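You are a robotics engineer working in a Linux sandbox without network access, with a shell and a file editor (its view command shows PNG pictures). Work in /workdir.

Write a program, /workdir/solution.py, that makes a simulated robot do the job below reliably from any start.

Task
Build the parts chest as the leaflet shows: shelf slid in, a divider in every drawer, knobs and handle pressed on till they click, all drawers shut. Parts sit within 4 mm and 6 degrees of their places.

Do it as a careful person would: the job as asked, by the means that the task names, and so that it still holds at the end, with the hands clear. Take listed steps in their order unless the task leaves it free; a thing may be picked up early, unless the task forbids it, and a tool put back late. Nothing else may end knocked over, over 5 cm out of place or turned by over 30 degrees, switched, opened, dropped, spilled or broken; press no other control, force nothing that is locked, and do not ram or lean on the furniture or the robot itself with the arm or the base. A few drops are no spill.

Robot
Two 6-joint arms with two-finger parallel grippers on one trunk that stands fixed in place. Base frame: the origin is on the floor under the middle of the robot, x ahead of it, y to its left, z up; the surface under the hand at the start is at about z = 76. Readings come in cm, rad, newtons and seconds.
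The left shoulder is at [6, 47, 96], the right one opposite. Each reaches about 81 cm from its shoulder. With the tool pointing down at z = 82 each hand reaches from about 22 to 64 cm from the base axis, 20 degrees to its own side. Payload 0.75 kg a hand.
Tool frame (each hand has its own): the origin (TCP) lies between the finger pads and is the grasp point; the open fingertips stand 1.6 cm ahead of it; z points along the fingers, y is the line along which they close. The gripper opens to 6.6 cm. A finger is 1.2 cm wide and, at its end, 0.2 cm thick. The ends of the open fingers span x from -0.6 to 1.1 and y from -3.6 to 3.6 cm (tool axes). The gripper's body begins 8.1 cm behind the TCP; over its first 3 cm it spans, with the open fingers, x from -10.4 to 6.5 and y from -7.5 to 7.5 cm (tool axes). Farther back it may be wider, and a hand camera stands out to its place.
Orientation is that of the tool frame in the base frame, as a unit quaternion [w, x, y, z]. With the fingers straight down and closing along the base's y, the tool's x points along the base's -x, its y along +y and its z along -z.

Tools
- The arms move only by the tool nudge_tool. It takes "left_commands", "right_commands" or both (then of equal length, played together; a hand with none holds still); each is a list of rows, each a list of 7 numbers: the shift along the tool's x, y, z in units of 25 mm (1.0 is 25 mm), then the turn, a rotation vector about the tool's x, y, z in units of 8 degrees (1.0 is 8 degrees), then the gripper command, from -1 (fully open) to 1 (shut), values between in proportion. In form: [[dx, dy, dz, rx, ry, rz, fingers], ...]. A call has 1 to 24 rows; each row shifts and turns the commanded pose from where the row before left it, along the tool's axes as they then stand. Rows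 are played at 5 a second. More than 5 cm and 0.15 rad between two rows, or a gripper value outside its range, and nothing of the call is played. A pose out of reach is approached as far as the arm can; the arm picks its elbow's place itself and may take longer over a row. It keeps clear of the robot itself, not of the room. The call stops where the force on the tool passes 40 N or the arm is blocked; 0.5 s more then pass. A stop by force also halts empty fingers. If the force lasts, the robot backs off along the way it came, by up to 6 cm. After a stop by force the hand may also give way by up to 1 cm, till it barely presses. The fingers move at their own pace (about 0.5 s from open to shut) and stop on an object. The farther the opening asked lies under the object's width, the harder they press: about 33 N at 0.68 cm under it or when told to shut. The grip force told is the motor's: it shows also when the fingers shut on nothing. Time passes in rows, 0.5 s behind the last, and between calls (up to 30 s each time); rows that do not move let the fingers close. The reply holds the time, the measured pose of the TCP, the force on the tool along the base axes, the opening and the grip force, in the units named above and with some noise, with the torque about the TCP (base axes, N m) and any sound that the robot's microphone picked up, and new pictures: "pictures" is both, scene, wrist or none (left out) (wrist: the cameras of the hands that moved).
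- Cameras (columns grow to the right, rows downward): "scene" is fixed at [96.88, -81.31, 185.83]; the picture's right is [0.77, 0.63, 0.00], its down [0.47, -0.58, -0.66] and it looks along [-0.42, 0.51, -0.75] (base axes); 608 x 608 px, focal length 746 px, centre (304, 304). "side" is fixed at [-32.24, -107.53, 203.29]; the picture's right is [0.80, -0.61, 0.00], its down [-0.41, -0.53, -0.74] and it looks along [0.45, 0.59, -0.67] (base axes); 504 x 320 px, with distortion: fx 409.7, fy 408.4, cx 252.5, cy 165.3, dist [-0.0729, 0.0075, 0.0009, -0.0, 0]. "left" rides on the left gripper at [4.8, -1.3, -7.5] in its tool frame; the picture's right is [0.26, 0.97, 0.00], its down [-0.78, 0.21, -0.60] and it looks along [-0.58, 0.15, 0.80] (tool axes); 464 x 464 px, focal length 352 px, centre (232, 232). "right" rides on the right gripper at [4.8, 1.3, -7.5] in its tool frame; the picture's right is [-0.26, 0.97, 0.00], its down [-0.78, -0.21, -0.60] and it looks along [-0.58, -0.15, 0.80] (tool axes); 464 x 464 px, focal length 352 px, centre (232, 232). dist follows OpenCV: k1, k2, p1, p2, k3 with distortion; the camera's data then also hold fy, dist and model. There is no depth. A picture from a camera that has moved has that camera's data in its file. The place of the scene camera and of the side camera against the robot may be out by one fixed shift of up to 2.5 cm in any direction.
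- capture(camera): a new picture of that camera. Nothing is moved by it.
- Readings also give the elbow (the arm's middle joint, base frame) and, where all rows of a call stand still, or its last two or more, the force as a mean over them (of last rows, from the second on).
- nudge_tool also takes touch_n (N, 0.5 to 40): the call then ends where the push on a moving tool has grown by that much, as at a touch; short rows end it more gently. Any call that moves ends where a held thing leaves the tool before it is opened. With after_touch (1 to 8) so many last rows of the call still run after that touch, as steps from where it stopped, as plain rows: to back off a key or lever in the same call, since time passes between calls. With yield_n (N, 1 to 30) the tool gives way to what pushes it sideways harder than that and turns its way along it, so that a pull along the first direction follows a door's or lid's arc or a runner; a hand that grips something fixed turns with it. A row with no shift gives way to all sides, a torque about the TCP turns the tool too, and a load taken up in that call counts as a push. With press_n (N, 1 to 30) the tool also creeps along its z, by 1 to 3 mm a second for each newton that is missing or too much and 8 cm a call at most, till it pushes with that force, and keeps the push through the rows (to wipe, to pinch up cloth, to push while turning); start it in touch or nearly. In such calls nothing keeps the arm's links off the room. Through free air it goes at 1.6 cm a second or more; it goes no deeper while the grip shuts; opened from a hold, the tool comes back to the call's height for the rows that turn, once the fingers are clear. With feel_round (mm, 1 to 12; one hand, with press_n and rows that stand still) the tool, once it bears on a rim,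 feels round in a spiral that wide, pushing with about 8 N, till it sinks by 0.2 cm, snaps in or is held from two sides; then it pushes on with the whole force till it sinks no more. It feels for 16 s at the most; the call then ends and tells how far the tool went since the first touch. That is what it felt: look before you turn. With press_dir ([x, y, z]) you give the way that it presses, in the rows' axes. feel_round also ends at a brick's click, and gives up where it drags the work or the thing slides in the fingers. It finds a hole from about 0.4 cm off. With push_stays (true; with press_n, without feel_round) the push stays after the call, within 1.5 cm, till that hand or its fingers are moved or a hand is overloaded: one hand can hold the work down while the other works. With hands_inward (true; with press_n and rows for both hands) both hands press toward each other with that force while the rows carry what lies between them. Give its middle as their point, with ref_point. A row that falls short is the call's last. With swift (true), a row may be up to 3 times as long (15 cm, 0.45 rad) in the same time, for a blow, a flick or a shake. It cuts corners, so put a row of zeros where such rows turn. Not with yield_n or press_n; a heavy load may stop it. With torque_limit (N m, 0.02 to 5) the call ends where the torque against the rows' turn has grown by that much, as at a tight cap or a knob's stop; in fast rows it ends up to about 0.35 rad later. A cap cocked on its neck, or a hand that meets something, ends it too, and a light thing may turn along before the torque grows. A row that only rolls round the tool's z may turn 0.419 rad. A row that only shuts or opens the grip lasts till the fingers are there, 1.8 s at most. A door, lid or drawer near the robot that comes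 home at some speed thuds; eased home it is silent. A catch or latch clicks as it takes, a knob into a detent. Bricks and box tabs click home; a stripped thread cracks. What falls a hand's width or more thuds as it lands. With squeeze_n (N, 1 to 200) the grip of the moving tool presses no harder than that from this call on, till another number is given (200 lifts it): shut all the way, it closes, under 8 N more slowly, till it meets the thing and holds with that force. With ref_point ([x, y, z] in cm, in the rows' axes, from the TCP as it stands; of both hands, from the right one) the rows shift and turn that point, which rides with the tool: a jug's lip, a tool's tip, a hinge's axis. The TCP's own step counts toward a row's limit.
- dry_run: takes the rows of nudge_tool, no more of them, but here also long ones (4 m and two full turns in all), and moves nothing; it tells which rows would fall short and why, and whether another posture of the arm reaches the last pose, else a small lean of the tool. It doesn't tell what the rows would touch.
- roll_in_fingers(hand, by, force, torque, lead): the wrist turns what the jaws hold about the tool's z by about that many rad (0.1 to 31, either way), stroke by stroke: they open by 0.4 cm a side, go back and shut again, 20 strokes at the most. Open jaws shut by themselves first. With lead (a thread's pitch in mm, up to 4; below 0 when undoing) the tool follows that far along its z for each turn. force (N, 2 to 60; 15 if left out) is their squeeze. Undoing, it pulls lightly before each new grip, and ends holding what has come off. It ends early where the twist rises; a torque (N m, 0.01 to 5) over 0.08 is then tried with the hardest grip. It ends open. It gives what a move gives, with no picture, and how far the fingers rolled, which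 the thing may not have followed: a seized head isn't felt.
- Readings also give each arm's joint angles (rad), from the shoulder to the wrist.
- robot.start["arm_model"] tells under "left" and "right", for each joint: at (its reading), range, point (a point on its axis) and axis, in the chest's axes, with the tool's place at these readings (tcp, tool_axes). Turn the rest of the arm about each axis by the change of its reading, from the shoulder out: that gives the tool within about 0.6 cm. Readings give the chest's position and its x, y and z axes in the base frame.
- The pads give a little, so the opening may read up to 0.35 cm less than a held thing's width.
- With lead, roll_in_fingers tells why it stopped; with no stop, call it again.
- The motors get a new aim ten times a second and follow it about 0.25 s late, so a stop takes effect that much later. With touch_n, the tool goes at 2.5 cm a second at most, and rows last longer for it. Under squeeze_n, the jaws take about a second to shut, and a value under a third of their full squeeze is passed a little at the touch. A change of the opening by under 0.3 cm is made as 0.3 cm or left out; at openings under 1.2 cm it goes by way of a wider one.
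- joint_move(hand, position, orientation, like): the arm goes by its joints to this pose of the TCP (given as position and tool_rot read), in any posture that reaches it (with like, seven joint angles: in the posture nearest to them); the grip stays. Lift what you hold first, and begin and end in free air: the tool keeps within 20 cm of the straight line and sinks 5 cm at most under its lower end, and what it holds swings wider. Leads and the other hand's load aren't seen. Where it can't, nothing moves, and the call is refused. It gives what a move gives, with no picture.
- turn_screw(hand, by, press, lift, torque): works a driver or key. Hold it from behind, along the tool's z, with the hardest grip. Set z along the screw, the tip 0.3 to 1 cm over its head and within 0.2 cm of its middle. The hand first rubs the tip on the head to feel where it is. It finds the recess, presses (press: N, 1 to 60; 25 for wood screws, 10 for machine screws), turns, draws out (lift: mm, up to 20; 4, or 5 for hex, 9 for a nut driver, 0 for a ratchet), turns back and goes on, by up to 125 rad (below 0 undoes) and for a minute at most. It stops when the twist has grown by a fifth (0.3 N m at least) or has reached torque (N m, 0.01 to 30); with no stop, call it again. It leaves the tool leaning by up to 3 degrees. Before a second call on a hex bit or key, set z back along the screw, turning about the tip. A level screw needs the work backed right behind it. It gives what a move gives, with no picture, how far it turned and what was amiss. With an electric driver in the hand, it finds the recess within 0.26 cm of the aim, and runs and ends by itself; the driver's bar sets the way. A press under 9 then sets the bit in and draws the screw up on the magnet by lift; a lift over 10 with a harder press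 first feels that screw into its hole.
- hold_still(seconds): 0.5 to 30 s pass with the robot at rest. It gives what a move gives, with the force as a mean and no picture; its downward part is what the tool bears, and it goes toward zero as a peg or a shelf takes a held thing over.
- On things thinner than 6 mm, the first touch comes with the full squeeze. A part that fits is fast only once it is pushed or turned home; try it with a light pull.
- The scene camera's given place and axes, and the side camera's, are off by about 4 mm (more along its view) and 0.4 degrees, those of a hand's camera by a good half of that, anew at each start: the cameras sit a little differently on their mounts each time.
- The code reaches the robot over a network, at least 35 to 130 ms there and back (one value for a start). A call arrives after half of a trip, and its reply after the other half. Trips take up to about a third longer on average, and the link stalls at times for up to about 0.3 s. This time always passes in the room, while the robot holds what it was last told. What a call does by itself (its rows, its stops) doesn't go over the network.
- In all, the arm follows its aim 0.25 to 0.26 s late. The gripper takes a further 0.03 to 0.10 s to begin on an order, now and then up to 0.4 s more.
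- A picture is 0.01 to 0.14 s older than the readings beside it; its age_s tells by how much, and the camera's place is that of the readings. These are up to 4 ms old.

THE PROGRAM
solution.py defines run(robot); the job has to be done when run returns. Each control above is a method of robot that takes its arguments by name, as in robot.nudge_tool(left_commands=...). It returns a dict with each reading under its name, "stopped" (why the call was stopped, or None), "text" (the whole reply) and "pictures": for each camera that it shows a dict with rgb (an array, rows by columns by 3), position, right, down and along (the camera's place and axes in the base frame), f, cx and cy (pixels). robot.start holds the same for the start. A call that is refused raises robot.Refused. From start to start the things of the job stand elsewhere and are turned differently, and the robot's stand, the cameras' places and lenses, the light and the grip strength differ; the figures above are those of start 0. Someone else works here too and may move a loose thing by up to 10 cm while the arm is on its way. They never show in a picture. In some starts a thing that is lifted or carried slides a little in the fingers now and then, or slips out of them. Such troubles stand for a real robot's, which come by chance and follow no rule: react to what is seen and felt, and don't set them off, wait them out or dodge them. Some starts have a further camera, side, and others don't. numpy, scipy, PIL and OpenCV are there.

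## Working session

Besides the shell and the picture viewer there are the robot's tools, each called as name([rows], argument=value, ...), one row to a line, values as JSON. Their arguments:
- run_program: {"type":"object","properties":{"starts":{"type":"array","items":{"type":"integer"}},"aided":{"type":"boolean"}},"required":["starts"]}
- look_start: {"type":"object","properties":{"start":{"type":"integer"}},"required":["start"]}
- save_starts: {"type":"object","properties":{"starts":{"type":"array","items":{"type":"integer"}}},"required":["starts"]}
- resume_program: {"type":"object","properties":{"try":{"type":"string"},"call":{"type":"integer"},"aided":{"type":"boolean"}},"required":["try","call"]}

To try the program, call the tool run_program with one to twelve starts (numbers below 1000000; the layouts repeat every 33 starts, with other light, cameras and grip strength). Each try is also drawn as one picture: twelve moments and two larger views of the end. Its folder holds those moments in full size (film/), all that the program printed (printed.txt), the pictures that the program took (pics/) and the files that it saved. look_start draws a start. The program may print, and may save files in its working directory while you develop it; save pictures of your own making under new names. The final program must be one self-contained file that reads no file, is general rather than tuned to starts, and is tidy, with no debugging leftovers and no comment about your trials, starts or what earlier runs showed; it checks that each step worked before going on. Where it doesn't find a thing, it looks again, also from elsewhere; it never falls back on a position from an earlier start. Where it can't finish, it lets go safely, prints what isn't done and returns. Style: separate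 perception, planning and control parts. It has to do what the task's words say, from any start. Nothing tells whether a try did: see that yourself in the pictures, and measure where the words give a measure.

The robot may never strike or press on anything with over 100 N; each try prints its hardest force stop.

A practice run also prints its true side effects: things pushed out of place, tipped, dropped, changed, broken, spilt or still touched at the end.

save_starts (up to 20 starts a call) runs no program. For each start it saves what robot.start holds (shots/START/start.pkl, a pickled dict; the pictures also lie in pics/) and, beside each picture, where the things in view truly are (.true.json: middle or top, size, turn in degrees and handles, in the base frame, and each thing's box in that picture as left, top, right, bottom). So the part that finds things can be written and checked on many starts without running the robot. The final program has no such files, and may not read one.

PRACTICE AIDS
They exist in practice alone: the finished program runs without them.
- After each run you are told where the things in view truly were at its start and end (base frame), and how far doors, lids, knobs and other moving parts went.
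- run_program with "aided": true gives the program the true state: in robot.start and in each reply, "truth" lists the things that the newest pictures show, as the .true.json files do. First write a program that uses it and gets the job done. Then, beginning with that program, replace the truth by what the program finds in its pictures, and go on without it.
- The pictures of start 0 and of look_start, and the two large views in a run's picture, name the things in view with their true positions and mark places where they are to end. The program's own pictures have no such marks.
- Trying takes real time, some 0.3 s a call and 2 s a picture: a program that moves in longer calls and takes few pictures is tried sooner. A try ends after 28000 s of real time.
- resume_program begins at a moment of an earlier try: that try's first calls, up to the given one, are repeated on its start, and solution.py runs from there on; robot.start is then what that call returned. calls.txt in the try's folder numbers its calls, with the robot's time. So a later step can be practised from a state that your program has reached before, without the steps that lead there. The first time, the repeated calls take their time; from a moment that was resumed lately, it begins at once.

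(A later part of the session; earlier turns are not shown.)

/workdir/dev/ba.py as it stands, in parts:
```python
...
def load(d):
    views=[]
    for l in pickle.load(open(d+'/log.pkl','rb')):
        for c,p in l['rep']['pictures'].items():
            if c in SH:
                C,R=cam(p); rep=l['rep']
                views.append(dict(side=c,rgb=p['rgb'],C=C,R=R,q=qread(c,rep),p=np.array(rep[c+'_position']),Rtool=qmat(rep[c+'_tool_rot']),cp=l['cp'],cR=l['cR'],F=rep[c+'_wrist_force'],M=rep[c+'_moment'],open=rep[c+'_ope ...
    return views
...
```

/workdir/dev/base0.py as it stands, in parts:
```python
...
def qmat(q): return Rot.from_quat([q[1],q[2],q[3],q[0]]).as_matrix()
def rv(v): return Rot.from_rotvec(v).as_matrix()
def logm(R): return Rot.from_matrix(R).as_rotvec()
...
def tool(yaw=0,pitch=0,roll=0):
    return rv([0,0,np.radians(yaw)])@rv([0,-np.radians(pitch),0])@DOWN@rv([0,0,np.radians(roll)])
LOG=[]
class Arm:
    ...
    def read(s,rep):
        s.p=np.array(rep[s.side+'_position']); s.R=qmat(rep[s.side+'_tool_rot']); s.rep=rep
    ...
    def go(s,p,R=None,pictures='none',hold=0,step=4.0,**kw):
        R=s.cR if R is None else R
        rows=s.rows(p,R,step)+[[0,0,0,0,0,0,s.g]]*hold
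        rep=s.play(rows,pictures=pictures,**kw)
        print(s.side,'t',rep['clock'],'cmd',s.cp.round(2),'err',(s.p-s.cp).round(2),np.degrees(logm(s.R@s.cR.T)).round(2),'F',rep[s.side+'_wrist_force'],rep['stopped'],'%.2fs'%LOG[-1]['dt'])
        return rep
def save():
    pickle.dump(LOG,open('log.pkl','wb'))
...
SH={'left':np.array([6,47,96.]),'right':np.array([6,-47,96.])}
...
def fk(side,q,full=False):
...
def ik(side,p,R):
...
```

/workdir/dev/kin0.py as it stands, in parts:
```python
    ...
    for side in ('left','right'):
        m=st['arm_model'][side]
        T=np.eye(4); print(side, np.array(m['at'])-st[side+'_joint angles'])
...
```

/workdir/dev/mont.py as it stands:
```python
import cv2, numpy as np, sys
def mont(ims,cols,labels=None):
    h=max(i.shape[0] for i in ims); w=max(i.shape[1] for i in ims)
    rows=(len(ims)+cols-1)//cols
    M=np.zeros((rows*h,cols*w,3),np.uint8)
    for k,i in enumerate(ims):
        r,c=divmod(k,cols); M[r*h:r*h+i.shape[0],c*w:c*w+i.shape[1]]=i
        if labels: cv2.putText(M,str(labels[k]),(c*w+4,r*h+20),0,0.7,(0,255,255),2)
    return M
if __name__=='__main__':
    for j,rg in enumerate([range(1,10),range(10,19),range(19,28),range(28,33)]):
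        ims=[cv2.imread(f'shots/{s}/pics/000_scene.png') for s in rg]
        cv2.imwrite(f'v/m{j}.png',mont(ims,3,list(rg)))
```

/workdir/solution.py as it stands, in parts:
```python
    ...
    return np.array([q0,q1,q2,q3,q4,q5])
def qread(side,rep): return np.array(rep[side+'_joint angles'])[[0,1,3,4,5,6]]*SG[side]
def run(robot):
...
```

```bash
cd /workdir/dev; cat > fit2.py <<'E'
import pickle,numpy as np,sys
from base0 import *
from scipy.optimize import least_squares
np.set_printoptions(precision=2,suppress=True,linewidth=200)
def mount(side):
    s=1 if side=='right' else -1
    m=np.array([4.77,1.26*s,-7.505]); a=np.array([0,0,2.0])-m
    return m,s
allv={s:pickle.load(open(f'../runs/004_start{s}/ba.pkl','rb'))[0] for s in (0,4,9,31)}
MR={}
for side in SH:
    Rs=[v['Rtool'].T@v['R'] for s in allv for v in allv[s] if v['side']==side]
    MR[side]=Rot.from_matrix(Rs).mean().as_matrix(); print(side,np.array2string(MR[side].T,precision=4))
def grav(side,q):
    p,R,ax,pt=fk(side,q,True)
    ms=[(1,pt[1]*.3+pt[2]*.7,.8),(2,pt[2]*.5+pt[3]*.5,.75),(5,pt[3]+R@[-0.6,0,9.],.8)]
    t=np.zeros(6)
    for j,c,m in ms:
        for i in range(j+1): t[i]+=ax[i]@np.cross(c-pt[i],[0,0,-9.81*m])/100
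    return t
for s,views in allv.items():
  for v in views:
    v['qq']=ik(v['side'],v['p'],v['Rtool']); v['tg']=grav(v['side'],v['qq']); v['dq']=ik(v['side'],v['cp'],v['cR'])-v['qq']
  for mode in ('off','off+g','off+g+sgn','off+g+sgn+mount'):
    def res(x,raw=False):
        out=[]
        G=rv([0,0,x[2]]); 
        for k,side in enumerate(SH):
            y=x[4+k*30:4+k*30+30]
            for v in views:
                if v['side']!=side or v['n']<80: continue
                q=v['qq']+y[:6]
                if 'g' in mode: q=q+y[6:12]*v['tg']
                if 'sgn' in mode: q=q+y[12:18]*np.tanh(v['tg']/.05)
                p,R=fk(side,q); m=mount(side)[0]; Rm=MR[side]
                if 'mount' in mode: m=m+y[18:21]; Rm=rv(y[21:24])@Rm
                C=p+R@m; C=(G@(C-[50,0,76]))*(1+x[3])+[50+x[0],x[1],76]
                Rc=G@R@Rm
                off=Rm.T@(-m)
                out.append(np.r_[(v['Ct']+v['Rt']@off)-(C+Rc@off),np.degrees(logm(v['Rt']@Rc.T))])
        out=np.array(out)
        if raw: return out
        return np.r_[(out/[.05,.05,.05,.15,.15,.15]).ravel(),x*3]
    r=least_squares(res,np.zeros(64),loss='soft_l1'); x=r.x
    print(s,mode,'rms',np.sqrt((res(x,True)**2).mean(0)),'gauge',x[:4])
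    if mode in('off','off+g+sgn+mount'):
      for k,side in enumerate(SH):
        y=x[4+k*30:]; print('    ',side[0],np.degrees(y[:6]),*([np.degrees(y[6:12]),np.degrees(y[12:18]),y[18:21],np.degrees(y[21:24])] if mode!='off' else []))
E
time python3 fit2.py
```

```text
left [[ 0.256   0.9667 -0.0004]
 [-0.7757  0.2052 -0.5968]
 [-0.5768  0.1531  0.8024]]
right [[-0.2558  0.9667 -0.0004]
 [-0.7757 -0.2055 -0.5968]
 [-0.577  -0.1523  0.8024]]
0 off rms [0.16 0.17 0.08 0.19 0.16 0.09] gauge [-0.01  1.32  0.   -0.01]
     l [-1.47 -0.13  0.07  0.13 -2.32 -3.72]
     r [-2.44 -0.88  0.97  4.02  2.34 -1.72]
0 off+g rms [0.15 0.17 0.07 0.18 0.17 0.09] gauge [-0.    1.31  0.   -0.01]
0 off+g+sgn rms [0.14 0.17 0.07 0.17 0.18 0.1 ] gauge [ 0.02  1.32  0.   -0.01]
0 off+g+sgn+mount rms [0.04 0.05 0.04 0.09 0.08 0.06] gauge [-0.06  1.03  0.   -0.01]
     l [-1.14 -0.04 -0.47  0.27 -2.58 -1.19] [ 0.    0.01  0.33  0.01 -0.21 -0.12] [-0.   -0.04 -0.47 -0.01 -0.02  0.06] [ 0.18 -0.04 -0.27] [ 0.16  0.13 -2.29]
     r [-2.38 -0.25  0.6   3.87  2.22  0.75] [-0.   -0.   -0.16  0.14  0.12  1.12] [-0.   -0.25  0.6   0.04  0.   -0.  ] [ 0.1   0.04 -0.27] [-0.14  0.23 -2.43]
4 off rms [0.09 0.09 0.05 0.15 0.15 0.06] gauge [ 0.03 -0.67  0.01  0.  ]
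     l [-0.09  0.58 -0.33  2.82  2.34 -0.23]
     r [ 0.38  0.05 -0.3   1.25 -1.46  5.17]
4 off+g rms [0.09 0.08 0.04 0.13 0.14 0.06] gauge [ 0.01 -0.72  0.01  0.  ]
4 off+g+sgn rms [0.08 0.08 0.04 0.13 0.13 0.06] gauge [ 0.01 -0.71  0.01  0.  ]
4 off+g+sgn+mount rms [0.03 0.03 0.04 0.11 0.1  0.06] gauge [ 0.01 -0.72  0.01  0.  ]
     l [-0.06  0.07 -0.91  2.87  2.38 -1.57] [-0.    0.04  0.46 -0.3  -0.62  0.56] [-0.    0.07 -0.91  0.   -0.    0.06] [-0.08  0.01  0.14] [-0.02  0.12  1.4 ]
     r [ 0.41  0.17  0.    1.17 -1.42  6.33] [-0.   -0.02 -0.14 -0.01  0.03  1.84] [-0.    0.17  0.   -0.02  0.01 -0.01] [ 0.03  0.03 -0.01] [-0.13  0.01 -1.09]
9 off rms [0.22 0.19 0.07 0.13 0.14 0.1 ] gauge [-0.27  0.02 -0.01 -0.01]
     l [-0.48  0.   -0.76  1.43  0.92 -0.54]
     r [-0.6  -0.01  0.17  1.97 -1.22 -5.13]
9 off+g rms [0.22 0.18 0.06 0.13 0.14 0.1 ] gauge [-0.27 -0.04 -0.01 -0.01]
9 off+g+sgn rms [0.22 0.18 0.06 0.13 0.15 0.1 ] gauge [-0.28 -0.03 -0.01 -0.01]
9 off+g+sgn+mount rms [0.02 0.02 0.02 0.06 0.07 0.04] gauge [-0.16  0.02 -0.01 -0.01]
     l [-0.26  0.05 -0.11  1.48  0.38 -3.62] [ 0.   -0.   -0.01  0.53  0.21  0.9 ] [-0.    0.05 -0.11 -0.04 -0.01 -0.03] [ 0.33 -0.09 -0.27] [ 0.05 -0.04  3.15]
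     r [-0.45 -0.06  0.15  1.92 -1.05 -5.62] [-0.   -0.01 -0.02 -0.05 -0.02 -0.37] [ 0.   -0.06  0.15 -0.01 -0.01 -0.  ] [-0.12 -0.05  0.17] [-0.16 -0.18  0.5 ]
31 off rms [0.13 0.14 0.05 0.14 0.12 0.14] gauge [ 0.39  0.78  0.01 -0.01]
     l [-1.75  0.1  -0.72  3.52  2.74 -0.18]
     r [-1.37  0.2  -0.19  2.09  4.81 -1.61]
31 off+g rms [0.12 0.13 0.05 0.17 0.12 0.14] gauge [ 0.45  0.72  0.01 -0.01]
31 off+g+sgn rms [0.12 0.13 0.05 0.16 0.13 0.14] gauge [ 0.43  0.72  0.01 -0.01]
31 off+g+sgn+mount rms [0.03 0.03 0.04 0.09 0.07 0.07] gauge [ 0.37  0.82  0.01 -0.01]
     l [-1.66 -0.07 -0.18  3.47  1.95 -2.6 ] [-0.    0.02  0.14  0.12 -0.14  1.21] [ 0.   -0.07 -0.18 -0.02 -0.02 -0.07] [-0.01 -0.02 -0.39] [-0.14  0.06  2.39]
     r [-1.36  0.11 -0.13  2.11  4.87 -2.07] [-0.    0.    0.02 -0.03 -0.12  0.61] [ 0.    0.11 -0.13  0.01 -0.02 -0.  ] [-0.12 -0.04  0.  ] [-0.01 -0.16  0.38]
real	2m15.977s
user	2m49.381s
sys	0m0.218s
```

```bash
cd /workdir; python3 - <<'E'
import cv2,numpy as np,sys
sys.path.insert(0,'dev')
from mont import mont
ims=[]
for s in range(12):
    im=cv2.imread(f'shots/{s}/pics/000_right.png')
    a=cv2.resize(im[110:180,315:365],None,fx=4,fy=4,interpolation=cv2.INTER_NEAREST); b=cv2.resize(im[165:235,85:135],None,fx=4,fy=4,interpolation=cv2.INTER_NEAREST)
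    ims.append(np.hstack([b,a]))
cv2.imwrite('v/a.png',(255*(mont(ims,4)/255.)**.6).astype(np.uint8))
E
```

```text
(no output)
```

View /workdir/v/a.png

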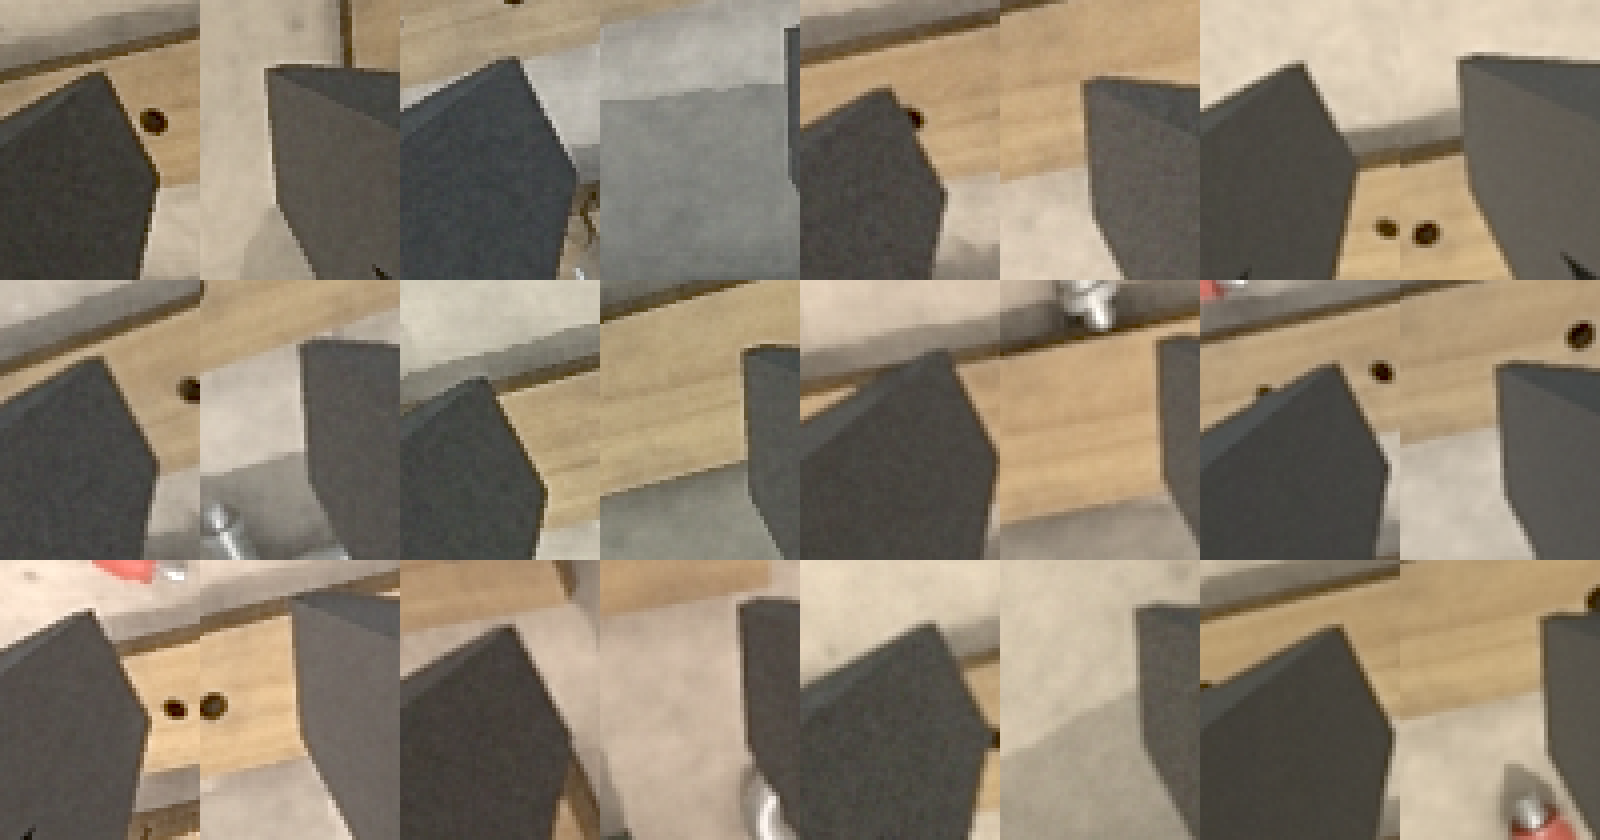

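```bash
cd /workdir
cat dev/base0.py > solution.py; cat >> solution.py <<'E'
def both(robot,A,qs,hold=0,pictures='none',g=None):
    rows={}
    for s,a in A.items():
        if g is not None: a.g=g
        rows[s]=[]
        for q in qs[s]:
            p,R=fk(s,q); rows[s]+=a.rows(p,R,n=1)
        rows[s]+=[[0,0,0,0,0,0,a.g]]*hold
    rep=robot.nudge_tool(left_commands=rows['left'],right_commands=rows['right'],pictures=pictures)
    for s,a in A.items():
        a.read(rep); LOG.append(dict(side=s,cp=a.cp.copy(),cR=a.cR.copy(),rep=rep,tag=TAG[0]))
TAG=['']
def run(robot):
    A={s:Arm(robot,s) for s in ('left','right')}
    A['left'].go([48,22,95],tool(0,15),hold=3); A['right'].go([50,-30,92],tool(0,10),hold=3)
    q0={s:ik(s,a.cp,a.cR) for s,a in A.items()}
    for j in range(6):
        TAG[0]=f'j{j}'
        st=[.002,.002,.002,.004,.004,.004][j]
        for k in list(range(1,12))+[11,11]+list(range(10,-12,-1))+[-11,-11,0,0]:
            both(robot,A,{s:[q0[s]+np.eye(6)[j]*st*k] for s in A},hold=1)
    TAG[0]='dither'
    rng=np.random.default_rng(0)
    for i in range(12):
        d=rng.normal(size=6)*.01; amp=np.array([.02,.02,.02,.03,.03,.03])
        seq=[1,1,-.8,-.8,.65,.65,-.5,-.5,.4,.4,-.3,-.3,.2,.2,0]
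        both(robot,A,{s:[q0[s]+d+amp*k for k in seq] for s in A},hold=1)
    TAG[0]='fingers'
    A['left'].go([44,52,92],tool(0,0),hold=3); A['right'].go([50,-58,92],tool(0,0),hold=3)
    q0={s:ik(s,a.cp,a.cR) for s,a in A.items()}
    for g in (-1,-.6,-.2,.2,.5,.8,1,-1):
        both(robot,A,{s:[q0[s]] for s in A},hold=4,pictures='wrist',g=g)
    save()
    print(' '*2000)
E
```

```text
(no output)
```

run_program(starts=[0,4])

```text
start 0: the program ran to its end; ended at 307 s after 258 calls; force stops 0; side effects: none; picture: runs/005_start0/film.png
truly, at the start (base frame, cm): chest case middle [54.0, 7.9, 81.3], turned -122.0 degrees; ribbed shelf middle [72.1, -24.6, 77.7], turned 81.0 degrees; small steel drawer middle [44.5, 43.1, 77.8], turned -90.0 degrees; drawer divider middle [54.4, -15.5, 78.4], turned -97.0 degrees; small steel drawer middle [47.0, 35.2, 77.8], turned -96.0 degrees; drawer divider middle [54.0, -18.6, 78.4], turned -97.0 degrees; small steel drawer middle [45.0, 25.9, 77.8], turned -94.0 degrees; drawer divider middle [53.6, -21.8, 78.4], turned -97.0 degrees; small steel drawer middle [59.2, 39.7, 77.8], turned -97.0 degrees; drawer divider middle [53.2, -25.0, 78.4], turned -97.0 degrees; small steel drawer middle [59.7, 31.9, 77.8], turned -91.0 degrees; drawer divider middle [52.8, -28.2, 78.4], turned -97.0 degrees; small steel drawer middle [57.7, 23.5, 77.8], turned -71.0 degrees; drawer divider middle [52.5, -31.3, 78.4], turned -97.0 degrees; red knob middle [41.9, -8.2, 76.8], turned 175.0 degrees; red knob middle [38.8, -17.5, 76.9], turned -167.0 degrees
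truly, at the end (base frame, cm): chest case middle [54.0, 7.9, 81.3], turned -122.0 degrees; ribbed shelf middle [72.1, -24.6, 77.7], turned 81.0 degrees; small steel drawer middle [44.5, 43.1, 77.8], turned -90.0 degrees; drawer divider middle [54.4, -15.5, 78.4], turned -97.0 degrees; small steel drawer middle [47.0, 35.2, 77.8], turned -96.0 degrees; drawer divider middle [54.0, -18.6, 78.4], turned -97.0 degrees; small steel drawer middle [45.0, 25.9, 77.8], turned -94.0 degrees; drawer divider middle [53.6, -21.8, 78.4], turned -97.0 degrees; small steel drawer middle [59.2, 39.7, 77.8], turned -97.0 degrees; drawer divider middle [53.2, -25.0, 78.4], turned -97.0 degrees; small steel drawer middle [59.7, 31.9, 77.8], turned -91.0 degrees; drawer divider middle [52.8, -28.2, 78.4], turned -97.0 degrees; small steel drawer middle [57.7, 23.5, 77.8], turned -71.0 degrees; drawer divider middle [52.5, -31.3, 78.4], turned -97.0 degrees; red knob middle [41.9, -8.2, 76.8], turned 175.0 degrees; red knob middle [38.8, -17.5, 76.9], turned -167.0 degrees
left t 2.4 cmd [48. 22. 95.] err [-0.13 -0.18  0.06] [ 0.04  0.52 -0.34] F [-5.8, 3.3, -0.8] None 0.54s
right t 5.2 cmd [ 50. -30.  92.] err [-0.07  0.29  0.35] [ 0.69 -0.21 -0.05] F [-0.1, 0.3, 2.9] None 0.58s
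left t 289.7 cmd [44. 52. 92.] err [-0.14 -0.19 -0.31] [-0.92  0.34  0.46] F [-6.0, -1.3, -1.2] None 0.65s
right t 292.5 cmd [ 50. -58.  92.] err [-0.49  0.39 -0.57] [ 1.38  0.46 -0.46] F [-9.1, 1.4, -0.9] None 0.64s

start 4: the program ran to its end; ended at 300 s after 258 calls; force stops 0; side effects: none; picture: runs/005_start4/film.png
truly, at the start (base frame, cm): chest case middle [58.0, 8.3, 81.3], turned -93.0 degrees; ribbed shelf middle [68.7, -25.1, 77.9], turned 91.0 degrees; small steel drawer middle [45.0, 43.2, 77.8], turned -83.0 degrees; drawer divider middle [52.2, -16.2, 78.4], turned -97.0 degrees; small steel drawer middle [41.6, 32.0, 77.8], turned -90.0 degrees; drawer divider middle [51.8, -19.4, 78.4], turned -97.0 degrees; small steel drawer middle [42.5, 22.5, 77.8], turned -68.0 degrees; drawer divider middle [51.4, -22.6, 78.4], turned -97.0 degrees; small steel drawer middle [65.5, 43.7, 77.8], turned -66.0 degrees; drawer divider middle [51.0, -25.7, 78.4], turned -97.0 degrees; small steel drawer middle [57.3, 32.4, 77.8], turned -80.0 degrees; drawer divider middle [50.6, -28.9, 78.4], turned -97.0 degrees; small steel drawer middle [55.7, 23.7, 77.8], turned -80.0 degrees; drawer divider middle [50.2, -32.1, 78.4], turned -97.0 degrees; red knob middle [44.5, -7.9, 76.8], turned -130.0 degrees; red knob middle [39.3, -7.3, 76.9], turned 95.0 degrees
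truly, at the end (base frame, cm): chest case middle [58.0, 8.3, 81.3], turned -93.0 degrees; ribbed shelf middle [68.7, -25.1, 77.9], turned 91.0 degrees; small steel drawer middle [45.0, 43.2, 77.8], turned -83.0 degrees; drawer divider middle [52.2, -16.2, 78.4], turned -97.0 degrees; small steel drawer middle [41.6, 32.0, 77.8], turned -90.0 degrees; drawer divider middle [51.8, -19.4, 78.4], turned -97.0 degrees; small steel drawer middle [42.5, 22.5, 77.8], turned -68.0 degrees; drawer divider middle [51.4, -22.6, 78.4], turned -97.0 degrees; small steel drawer middle [65.5, 43.7, 77.8], turned -66.0 degrees; drawer divider middle [51.0, -25.7, 78.4], turned -97.0 degrees; small steel drawer middle [57.3, 32.4, 77.8], turned -80.0 degrees; drawer divider middle [50.6, -28.9, 78.4], turned -97.0 degrees; small steel drawer middle [55.7, 23.7, 77.8], turned -80.0 degrees; drawer divider middle [50.2, -32.1, 78.4], turned -97.0 degrees; red knob middle [44.5, -7.9, 76.8], turned -130.0 degrees; red knob middle [39.3, -7.3, 76.9], turned 95.0 degrees
left t 2.4 cmd [48. 22. 95.] err [-0.24 -0.33 -0.19] [ 0.06  0.75 -0.45] F [-6.4, 5.0, -1.0] None 0.53s
right t 5.1 cmd [ 50. -30.  92.] err [-0.12  0.13  0.16] [ 0.81  0.02 -0.04] F [2.3, 1.0, 1.4] None 0.59s
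left t 282.3 cmd [44. 52. 92.] err [ 0.07 -0.22 -0.65] [-0.69  0.23  0.11] F [2.9, 0.8, 0.5] None 0.68s
right t 285.1 cmd [ 50. -58.  92.] err [-0.39  0.31 -0.82] [ 1.6   0.34 -0.34] F [-7.3, 2.3, 0.1] None 0.72s
```

```bash
cd /workdir/dev; cat > plot.py <<'E'
import cv2,numpy as np
COL=[(0,0,255),(0,160,0),(255,0,0),(0,160,200),(200,0,200),(150,150,0),(0,0,0)]
def plot(series,w=460,h=300,title=''):
    im=np.full((h,w,3),255,np.uint8)
    X=np.concatenate([s[0] for s in series]); Y=np.concatenate([s[1] for s in series])
    x0,x1,y0,y1=X.min(),X.max()+1e-9,Y.min(),Y.max()+1e-9
    f=lambda x,y:(int(45+(x-x0)/(x1-x0)*(w-55)),int(h-20-(y-y0)/(y1-y0)*(h-40)))
    if y0<0<y1: cv2.line(im,f(x0,0),f(x1,0),(200,200,200))
    for k,(x,y) in enumerate(series):
        P=[f(a,b) for a,b in zip(x,y)]
        for a,b in zip(P,P[1:]): cv2.line(im,a,b,COL[k%7],1,cv2.LINE_AA)
        for a in P: cv2.circle(im,a,2,COL[k%7],-1)
    for t,p in (('%.3g'%y1,(0,25)),('%.3g'%y0,(0,h-20)),('%.3g'%x0,(45,h-5)),('%.3g'%x1,(w-40,h-5)),(title,(100,14))): cv2.putText(im,t,p,0,.42,(0,0,0))
    return im
E
python3 - <<'E'
import pickle,numpy as np,cv2
from base0 import *
from plot import plot
from mont import mont
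np.set_printoptions(precision=1,suppress=True,linewidth=200)
Ls=[pickle.load(open(f'../runs/005_start{s}/log.pkl','rb')) for s in (0,4)]
ims=[]
for j in range(6):
    S=[]
    for L in Ls:
        for side in SH:
            e=[l for l in L if l.get('tag')==f'j{j}' and l['side']==side]
            qc=np.array([ik(side,l['cp'],l['cR']) for l in e]); qm=np.array([ik(side,l['rep'][side+'_position'],qmat(l['rep'][side+'_tool_rot'])) for l in e])
            S.append(((qc[:,j]-qc[-1,j])*1e3,(qm[:,j]-qc[-1,j])*1e3))
    ims.append(plot(S,600,450,f'j{j}'))
cv2.imwrite('../v/a.png',mont(ims,3))
for L in Ls:
    for side in SH:
        e=[l for l in L if l.get('tag')=='dither' and l['side']==side]
        d=np.array([ik(side,l['rep'][side+'_position'],qmat(l['rep'][side+'_tool_rot']))-ik(side,l['cp'],l['cR']) for l in e])*1e3
        dp=np.array([l['rep'][side+'_position']-l['cp'] for l in e])*10
        print(side,d.mean(0),d.std(0),dp.mean(0),dp.std(0))
E
```

```text
left [ 1.  10.1 -2.3 -0.7  4.5 -0.2] [2.  2.7 3.5 2.3 2.3 2. ] [-0.1  0.6 -4.3] [1.  0.8 1.5]
right [-3.6  2.6  9.  15.  -3.9 -4. ] [1.6 2.6 3.3 2.4 3.6 2.4] [-2.4  0.  -4.1] [0.8 0.9 1.3]
left [ 0.7 14.  -6.6 -1.7  6.5  1. ] [1.7 2.8 3.1 2.  3.1 2.9] [ 0.3 -0.1 -5. ] [0.7 0.8 1.2]
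right [-5.8  1.9 11.8 19.7 -6.3 -9.2] [2.  3.6 2.5 3.  3.8 2.8] [-2.7 -0.3 -4.6] [1.  1.  1.4]
```

View /workdir/v/a.png

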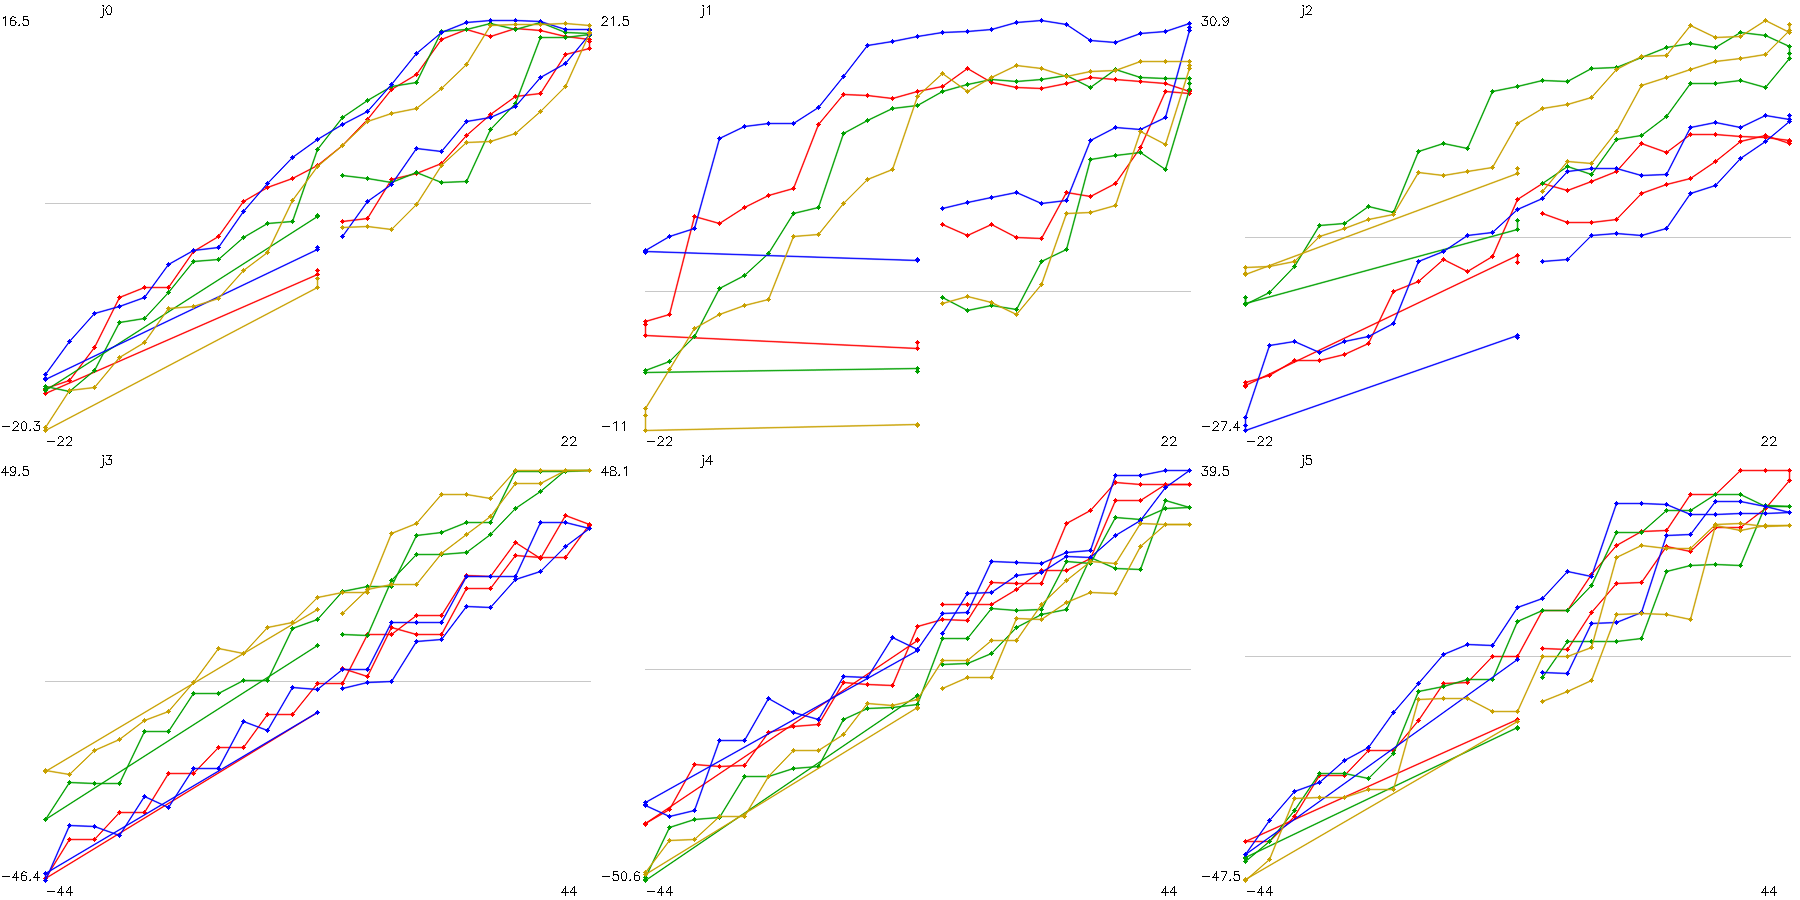

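```bash
mkdir -p /workdir/dev/src; cd /workdir/dev
cat > src/10_geometry.py <<'E'
# ---------------------------------------------------------------------------
# Geometry: poses are 4 x 4 matrices, lengths are in cm, angles in rad
# ---------------------------------------------------------------------------

X, Y, Z = np.eye(3)
DEG = math.pi / 180
TABLE_Z = 76.0


def rotation(vector):
    return cv2.Rodrigues(np.asarray(vector, float))[0]


def rotation_vector(matrix):
    axis = 0.5 * np.array([matrix[2, 1] - matrix[1, 2], matrix[0, 2] - matrix[2, 0],
                           matrix[1, 0] - matrix[0, 1]])
    sine, cosine = np.linalg.norm(axis), 0.5 * (np.trace(matrix) - 1)
    if cosine < -0.99:
        return cv2.Rodrigues(np.ascontiguousarray(matrix))[0].ravel()
    return axis * (math.atan2(sine, cosine) / sine if sine > 1e-9 else 1.0)


def quaternion_matrix(q):
    w, x, y, z = np.asarray(q, float) / np.linalg.norm(q)
    return np.array([[1 - 2 * (y * y + z * z), 2 * (x * y - w * z), 2 * (x * z + w * y)],
                     [2 * (x * y + w * z), 1 - 2 * (x * x + z * z), 2 * (y * z - w * x)],
                     [2 * (x * z - w * y), 2 * (y * z + w * x), 1 - 2 * (x * x + y * y)]])


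def rot_x(angle):
    c, s = math.cos(angle), math.sin(angle)
    return np.array([[1.0, 0, 0], [0, c, -s], [0, s, c]])


def rot_y(angle):
    c, s = math.cos(angle), math.sin(angle)
    return np.array([[c, 0, s], [0, 1.0, 0], [-s, 0, c]])


def rot_z(angle):
    c, s = math.cos(angle), math.sin(angle)
    return np.array([[c, -s, 0], [s, c, 0], [0, 0, 1.0]])


def pose(position=(0, 0, 0), axes=None):
    result = np.eye(4)
    result[:3, 3] = position
    if axes is not None:
        result[:3, :3] = axes
    return result


def flat_pose(x, y, yaw, z=TABLE_Z):
    return pose((x, y, z), rot_z(yaw))


def inverse(frame):
    return pose(-frame[:3, :3].T @ frame[:3, 3], frame[:3, :3].T)


def apply(frame, points):
    return np.asarray(points, float) @ frame[:3, :3].T + frame[:3, 3]


def shifted(frame, offset):
    return pose(frame[:3, 3] + offset, frame[:3, :3])


def nudged(frame, twist):
    """The frame shifted and turned about its own origin, both along the outer axes."""
    return pose(frame[:3, 3] + twist[:3], rotation(twist[3:]) @ frame[:3, :3])


def difference(start, end):
    """The twist for which nudged(start, twist) is end."""
    return np.r_[end[:3, 3] - start[:3, 3], rotation_vector(end[:3, :3] @ start[:3, :3].T)]


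def blend(start, end, share):
    return nudged(start, share * difference(start, end))


def yaw_of(frame):
    return math.atan2(frame[1, 0], frame[0, 0])


def wrap(angle):
    return (angle + math.pi) % (2 * math.pi) - math.pi


def unit(vector):
    return np.asarray(vector, float) / np.linalg.norm(vector)


def cross(a, b):
    return np.stack([a[..., 1] * b[..., 2] - a[..., 2] * b[..., 1],
                     a[..., 2] * b[..., 0] - a[..., 0] * b[..., 2],
                     a[..., 0] * b[..., 1] - a[..., 1] * b[..., 0]], -1)


def tool_axes(yaw=0.0, pitch=0.0, lean=0.0):
    """Fingers down, the camera looking toward yaw; pitch swings them that way, lean to its left."""
    return rot_z(yaw) @ rot_x(lean) @ rot_y(-pitch) @ np.diag([-1.0, 1.0, -1.0])
E
cat > src/20_kinematics.py <<'E'
# ---------------------------------------------------------------------------
# Kinematics
# ---------------------------------------------------------------------------

SIDES = ("left", "right")
UPPER_ARM = np.array([5.955, 0.0, 30.0])
FOREARM = 30.0
HAND_LENGTH = 19.98
JOINT_LOW = np.array([-3.0, -1.75, 0.36, -2.98, -1.78, -2.98])
JOINT_HIGH = np.array([3.0, 1.19, 3.0, 2.98, 2.14, 2.98])


class Arm:
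    """One arm's chain, with the joint offsets and the camera mount that calibration finds."""

    def __init__(self, side, start):
        self.side = side
        self.sign = 1.0 if side == "left" else -1.0
        shoulder = np.array(start["arm_model"][side]["point"][1], float)
        self.shoulder = np.round(shoulder + start["chest position"], 1)
        self.joint_signs = np.array([-self.sign, 1, 1, -self.sign, 1, -self.sign])
        along = unit([-0.577, 0.1527 * self.sign, 0.8024])
        right = unit(np.cross(along, Z) * self.sign) * self.sign
        self.nominal_mount = pose((4.77, -1.26 * self.sign, -7.505),
                                  np.c_[right, np.cross(along, right), along])
        self.set_calibration(np.zeros(12))

    def set_calibration(self, values):
        self.calibration = np.array(values, float)
        self.offsets = self.calibration[:6]
        self.mount = nudged(self.nominal_mount, self.calibration[6:])

    def chain(self, q):
        """The tool's pose, the joints' axes and a point on each axis."""
        base = rot_z(q[0])
        elbow = self.shoulder + base @ rot_y(q[1]) @ UPPER_ARM
        forearm = base @ rot_y(q[1] + q[2])
        wrist = elbow + forearm[:, 2] * FOREARM
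        rolled = forearm @ rot_z(q[3])
        hand = rolled @ rot_y(q[4])
        axes = np.array([Z, base[:, 1], base[:, 1], forearm[:, 2], rolled[:, 1], hand[:, 2]])
        points = np.array([self.shoulder, self.shoulder, elbow, wrist, wrist, wrist])
        return pose(wrist + hand[:, 2] * HAND_LENGTH, hand @ rot_z(q[5])), axes, points

    def forward(self, q):
        return self.chain(q)[0]

    def jacobian(self, q, point=None):
        tool, axes, points = self.chain(q)
        point = tool[:3, 3] if point is None else point
        return np.vstack([cross(axes, point - points).T, axes.T])

    def solve(self, tool, near=None):
        """Joint angles for a pose with the wrist bent downward, or as it is in near; else None."""
        wrist = tool[:3, 3] - HAND_LENGTH * tool[:3, 2] - self.shoulder
        radius, upper = math.hypot(wrist[0], wrist[1]), math.hypot(UPPER_ARM[0], UPPER_ARM[2])
        cosine = (radius ** 2 + wrist[2] ** 2 - upper ** 2 - FOREARM ** 2) / (2 * upper * FOREARM)
        if abs(cosine) > 1:
            return None
        bend, crank = math.acos(cosine), math.atan2(UPPER_ARM[0], UPPER_ARM[2])
        q0 = math.atan2(wrist[1], wrist[0])
        q1 = (math.atan2(radius, wrist[2]) - crank
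              - math.atan2(FOREARM * math.sin(bend), upper + FOREARM * math.cos(bend)))
        rest = (rot_z(q0) @ rot_y(q1 + bend + crank)).T @ tool[:3, :3]
        q = np.array([q0, q1, bend + crank, math.atan2(rest[1, 2], rest[0, 2]),
                      math.acos(min(1.0, max(-1.0, rest[2, 2]))), math.atan2(rest[2, 1], -rest[2, 0])])
        if near is not None and abs(wrap(q[3] - near[3])) > math.pi / 2:
            q[3:] = wrap(q[3] + math.pi), -q[4], wrap(q[5] + math.pi)
        return q

    def within_limits(self, q, margin=0.0):
        motors = q - self.offsets
        return bool(np.all(motors > JOINT_LOW + margin) and np.all(motors < JOINT_HIGH - margin))

    def reach(self, tool, margin=0.04):
        """Joint angles for a pose that the arm can take with some room to spare, else None."""
        q = self.solve(tool)
        if q is None or not self.within_limits(q, margin) or q[4] < 0.12 or abs(q[3]) > 2.2:
            return None
        return q

    def motor_angles(self, reply):
        """The joint readings, sharpened with the finer readings of the tool and the elbow."""
        q = np.array(reply[self.side + "_joint angles"], float)[[0, 1, 3, 4, 5, 6]] * self.joint_signs
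        tool, axes, points = self.chain(q)
        told = pose(reply[self.side + "_position"], quaternion_matrix(reply[self.side + "_tool_rot"]))
        elbow = np.zeros((3, 6))
        elbow[:, :2] = cross(axes[:2], points[2] - points[:2]).T
        rows = np.vstack([self.jacobian(q), elbow, np.eye(6)])
        misses = np.r_[difference(tool, told), reply[self.side + "_elbow"] - points[2], np.zeros(6)]
        weights = 1 / np.repeat([0.01, 0.001, 0.02, 0.0006, 0.0006], 3)
        return q + np.linalg.lstsq(rows * weights[:, None], misses * weights, rcond=None)[0]
E
cat > src/00_head.py <<'E'
"""Builds the parts chest: shelf, six dividers, six knobs, six drawers and the handle, in this order."""

import itertools
import math

import cv2
import numpy as np

cv2.setNumThreads(1)
E
cat > src/30_views.py <<'E'
# ---------------------------------------------------------------------------
# Perception: pictures and self-calibration
# ---------------------------------------------------------------------------


class View:
    """One picture with its camera; a hand's picture follows that arm's calibration."""

    def __init__(self, picture, arm=None, motors=None, opening=None):
        self.rgb = picture["rgb"]
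        self.focal = picture["f"]
        self.centre = np.array([picture["cx"], picture["cy"]]) - 0.5
        self.arm, self.motors, self.opening = arm, motors, opening
        if arm is None:
            u, _, v = np.linalg.svd(np.c_[picture["right"], picture["down"], picture["along"]])
            self.camera = pose(picture["position"], u @ v)
        self.update()

    def update(self):
        if self.arm is not None:
            self.tool = self.arm.forward(self.motors + self.arm.offsets)
            self.camera = self.tool @ self.arm.mount

    def project(self, points):
        """Pixels and depths of points in the base frame."""
        local = (np.asarray(points, float) - self.camera[:3, 3]) @ self.camera[:3, :3]
        depth = local[..., 2]
        return local[..., :2] / np.maximum(depth, 1e-3)[..., None] * self.focal + self.centre, depth

    def rays(self, pixels):
        flat = (np.asarray(pixels, float) - self.centre) / self.focal
        return flat @ self.camera[:3, :2].T + self.camera[:3, 2]

    def on_level(self, pixels, z):
        rays = self.rays(pixels)
        return self.camera[:3, 3] + rays * ((z - self.camera[2, 3]) / np.minimum(rays[..., 2:], -1e-3))

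    def level_homography(self, corner, cell, z):
        """From the cells of a level grid (columns along x, rows along y) to pixels."""
        lens = np.array([[self.focal, 0, self.centre[0]], [0, self.focal, self.centre[1]], [0, 0, 1]])
        origin = np.array([corner[0], corner[1], z]) - self.camera[:3, 3]
        return lens @ self.camera[:3, :3].T @ np.c_[X * cell, Y * cell, origin]


def warp(image, homography, size):
    return cv2.warpPerspective(image, homography, size, flags=cv2.INTER_LINEAR | cv2.WARP_INVERSE_MAP)


def bench_features(view, cell=0.1, size=520):
    """Pixels, places and descriptors of the specks on the bench, found in a view from straight above."""
    middle = view.on_level(view.centre, TABLE_Z)[:2]
    corner = middle - cell * size / 2
    corner[0] = max(corner[0], 35.0)
    homography = view.level_homography(corner, cell, TABLE_Z)
    grey = cv2.cvtColor(view.rgb, cv2.COLOR_RGB2GRAY)
    top = warp(grey, homography, (size, size))
    mask = cv2.erode((top > 0.4 * np.percentile(grey, 80)).astype(np.uint8), np.ones((9, 9), np.uint8))
    keys, descriptors = cv2.SIFT_create(900, contrastThreshold=0.008).detectAndCompute(top, mask)
    if descriptors is None:
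        return np.zeros((0, 2)), np.zeros((0, 2)), np.zeros((0, 128), np.float32)
    cells = np.array([key.pt for key in keys]) - 0.25
    places = corner + cells * cell
    near = np.linalg.norm(places - view.camera[:2, 3], axis=1) < 1.7 * (view.camera[2, 3] - TABLE_Z)
    return cv2.perspectiveTransform(cells[None], homography)[0][near], places[near], descriptors[near]


def match_features(first, second, reach=7.0):
    """Indices of the features that two views share on one plane."""
    (_, places_a, a), (_, places_b, b) = first, second
    if min(len(a), len(b)) < 12:
        return None
    keep_a = np.flatnonzero(np.all((places_a > places_b.min(0) - 3) & (places_a < places_b.max(0) + 3), 1))
    keep_b = np.flatnonzero(np.all((places_b > places_a.min(0) - 3) & (places_b < places_a.max(0) + 3), 1))
    if min(len(keep_a), len(keep_b)) < 30:
        return None
    pairs = np.array([(keep_a[best.queryIdx], keep_b[best.trainIdx])
                      for best, other in cv2.BFMatcher().knnMatch(a[keep_a], b[keep_b], 2)
                      if best.distance < 0.8 * other.distance]).reshape(-1, 2)
    pairs = pairs[np.linalg.norm(places_a[pairs[:, 0]] - places_b[pairs[:, 1]], axis=1) < reach]
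    if len(pairs) < 10:
        return None
    _, agree = cv2.findHomography(places_a[pairs[:, 0]], places_b[pairs[:, 1]], cv2.RANSAC, 0.2)
    return pairs[agree.ravel() > 0] if agree is not None and agree.sum() >= 10 else None


def bench_point_slopes(view, pixels):
    """Where pixels meet the bench, how that moves with the arm's calibration, and how far off it is."""
    eye = view.camera[:3, 3]
    points = view.on_level(pixels, TABLE_Z)
    rays = points - eye
    twists = np.zeros((6, 12))
    twists[:, :6] = view.arm.jacobian(view.motors + view.arm.offsets, eye)
    twists[:3, 6:9] = twists[3:, 9:] = view.tool[:3, :3]
    moves = twists[:3].T + cross(twists[3:].T[None], rays[:, None])
    slopes = moves[..., :2] - moves[..., 2:] * (rays[:, :2] / rays[:, 2:])[:, None]
    return points[:, :2], slopes.transpose(0, 2, 1), np.sum(rays ** 2, 1) / -rays[:, 2]


def calibrate(arms, views):
    """Finds both arms' joint offsets and camera mounts so that their views of the bench agree.

    Returns the typical disagreement that is left, in cm, and the number of agreeing points.
    """
    features = [bench_features(view) for view in views]
    links = []
    for i, j in itertools.combinations(range(len(views)), 2):
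        pairs = match_features(features[i], features[j])
        if pairs is not None:
            links.append((i, j, features[i][0][pairs[:, 0]], features[j][0][pairs[:, 1]]))
    if not links:
        return math.inf, 0
    spread = np.tile(np.r_[np.array([1.5, 0.6, 0.8, 3, 3, 4]) * DEG, [0.25] * 3, [0.2 * DEG] * 3], 2)
    values = np.concatenate([arms[side].calibration for side in SIDES])
    for step in range(16):
        normal, pull, gaps = np.diag(spread ** -2.0), -values / spread ** 2, []
        for i, j, pixels_i, pixels_j in links:
            rows, miss, distance = np.zeros((len(pixels_i), 2, 24)), 0.0, 0.0
            for view, pixels, sign in ((views[i], pixels_i, 1), (views[j], pixels_j, -1)):
                points, slopes, far = bench_point_slopes(view, pixels)
                first = 12 * SIDES.index(view.arm.side)
                rows[:, :, first:first + 12] += sign * slopes
                miss, distance = miss + sign * points, distance + far
            gap = np.linalg.norm(miss, axis=1)
            noise = max(0.001, 0.04 * 0.6 ** step) * distance
            weights = np.repeat(1 / (noise ** 2 + gap ** 2) / (1 + len(gap) / 25), 2)
            rows = rows.reshape(-1, 24)
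            normal += rows.T @ (rows * weights[:, None])
            pull -= rows.T @ (weights * miss.ravel())
            gaps.append(gap)
        values = values + np.linalg.solve(normal, pull)
        for index, side in enumerate(SIDES):
            arms[side].set_calibration(values[12 * index:12 * index + 12])
        for view in views:
            view.update()
    gaps = np.concatenate(gaps)
    return float(np.median(gaps)), int(np.sum(gaps < 0.15))
E
cat > build.py <<'E'
import glob,sys
def source():
    return '\n\n'.join(open(f).read() for f in sorted(glob.glob('/workdir/dev/src/*.py')))
if __name__=='__main__':
    s=source()
    for t in sys.argv[1:]: s+='\n\n'+open('/workdir/dev/'+t).read()
    open('/workdir/solution.py','w').write(s)
    compile(s,'solution.py','exec')
E
cat > lib.py <<'E'
import os
os.environ.setdefault('OPENBLAS_NUM_THREADS','1')
import glob,pickle,time,sys,json
for _f in sorted(glob.glob('/workdir/dev/src/*.py')): exec(compile(open(_f).read(),_f,'exec'))
from mont import mont
np.set_printoptions(precision=2,suppress=True,linewidth=200)
def start_of(s): return pickle.load(open(f'/workdir/shots/{s%33}/start.pkl','rb'))
def log_views(d,arms):
    V=[]
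    for l in pickle.load(open(d+'/log.pkl','rb')):
        c=l['side']; rep=l['rep']
        if c in rep['pictures']: V.append(View(rep['pictures'][c],arms[c],arms[c].motor_angles(rep),rep[c+'_opening']))
    return V
E
cat > t_cal.py <<'E'
from lib import *
cal={}
for s in (0,4,9,31):
    st=start_of(s); arms={k:Arm(k,st) for k in SIDES}
    if s==0: print(arms['left'].nominal_mount,arms['left'].shoulder)
    V=log_views(f'../runs/004_start{s}',arms)
    for sub in (V[0::4],V[1::4],V[2::4],V):
        for a in arms.values(): a.set_calibration(np.zeros(12))
        for v in V: v.update()
        t=time.time(); r=calibrate(arms,sub)
        print(s,len(sub),'%.3f %d'%r,'%.1fs'%(time.time()-t),*[np.r_[a.offsets/DEG,a.calibration[6:9],a.calibration[9:]/DEG] for a in arms.values()])
    cal[s]={k:a.calibration for k,a in arms.items()}
pickle.dump(cal,open('cal004.pkl','wb'))
E
python3 t_cal.py
```

```text
[[ 0.26 -0.78 -0.58  4.77]
 [ 0.97  0.21  0.15 -1.26]
 [-0.   -0.6   0.8  -7.5 ]
 [ 0.    0.    0.    1.  ]] [ 6. 47. 96.]Traceback (most recent call last):
  File "/workdir/dev/t_cal.py", line 10, in <module>
    t=time.time(); r=calibrate(arms,sub)
                     ~~~~~~~~~^^^^^^^^^^
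  File "/workdir/dev/src/30_views.py", line 107, in calibrate
    pairs = match_features(features[i], features[j])
  File "/workdir/dev/src/30_views.py", line 79, in match_features
    pairs = pairs[np.linalg.norm(places_a[pairs[:, 0]] - places_b[pairs[:, 1]], axis=1) < reach]
                                 ~~~~~~~~^^^^^^^^^^^^^
IndexError: arrays used as indices must be of integer (or boolean) type
```

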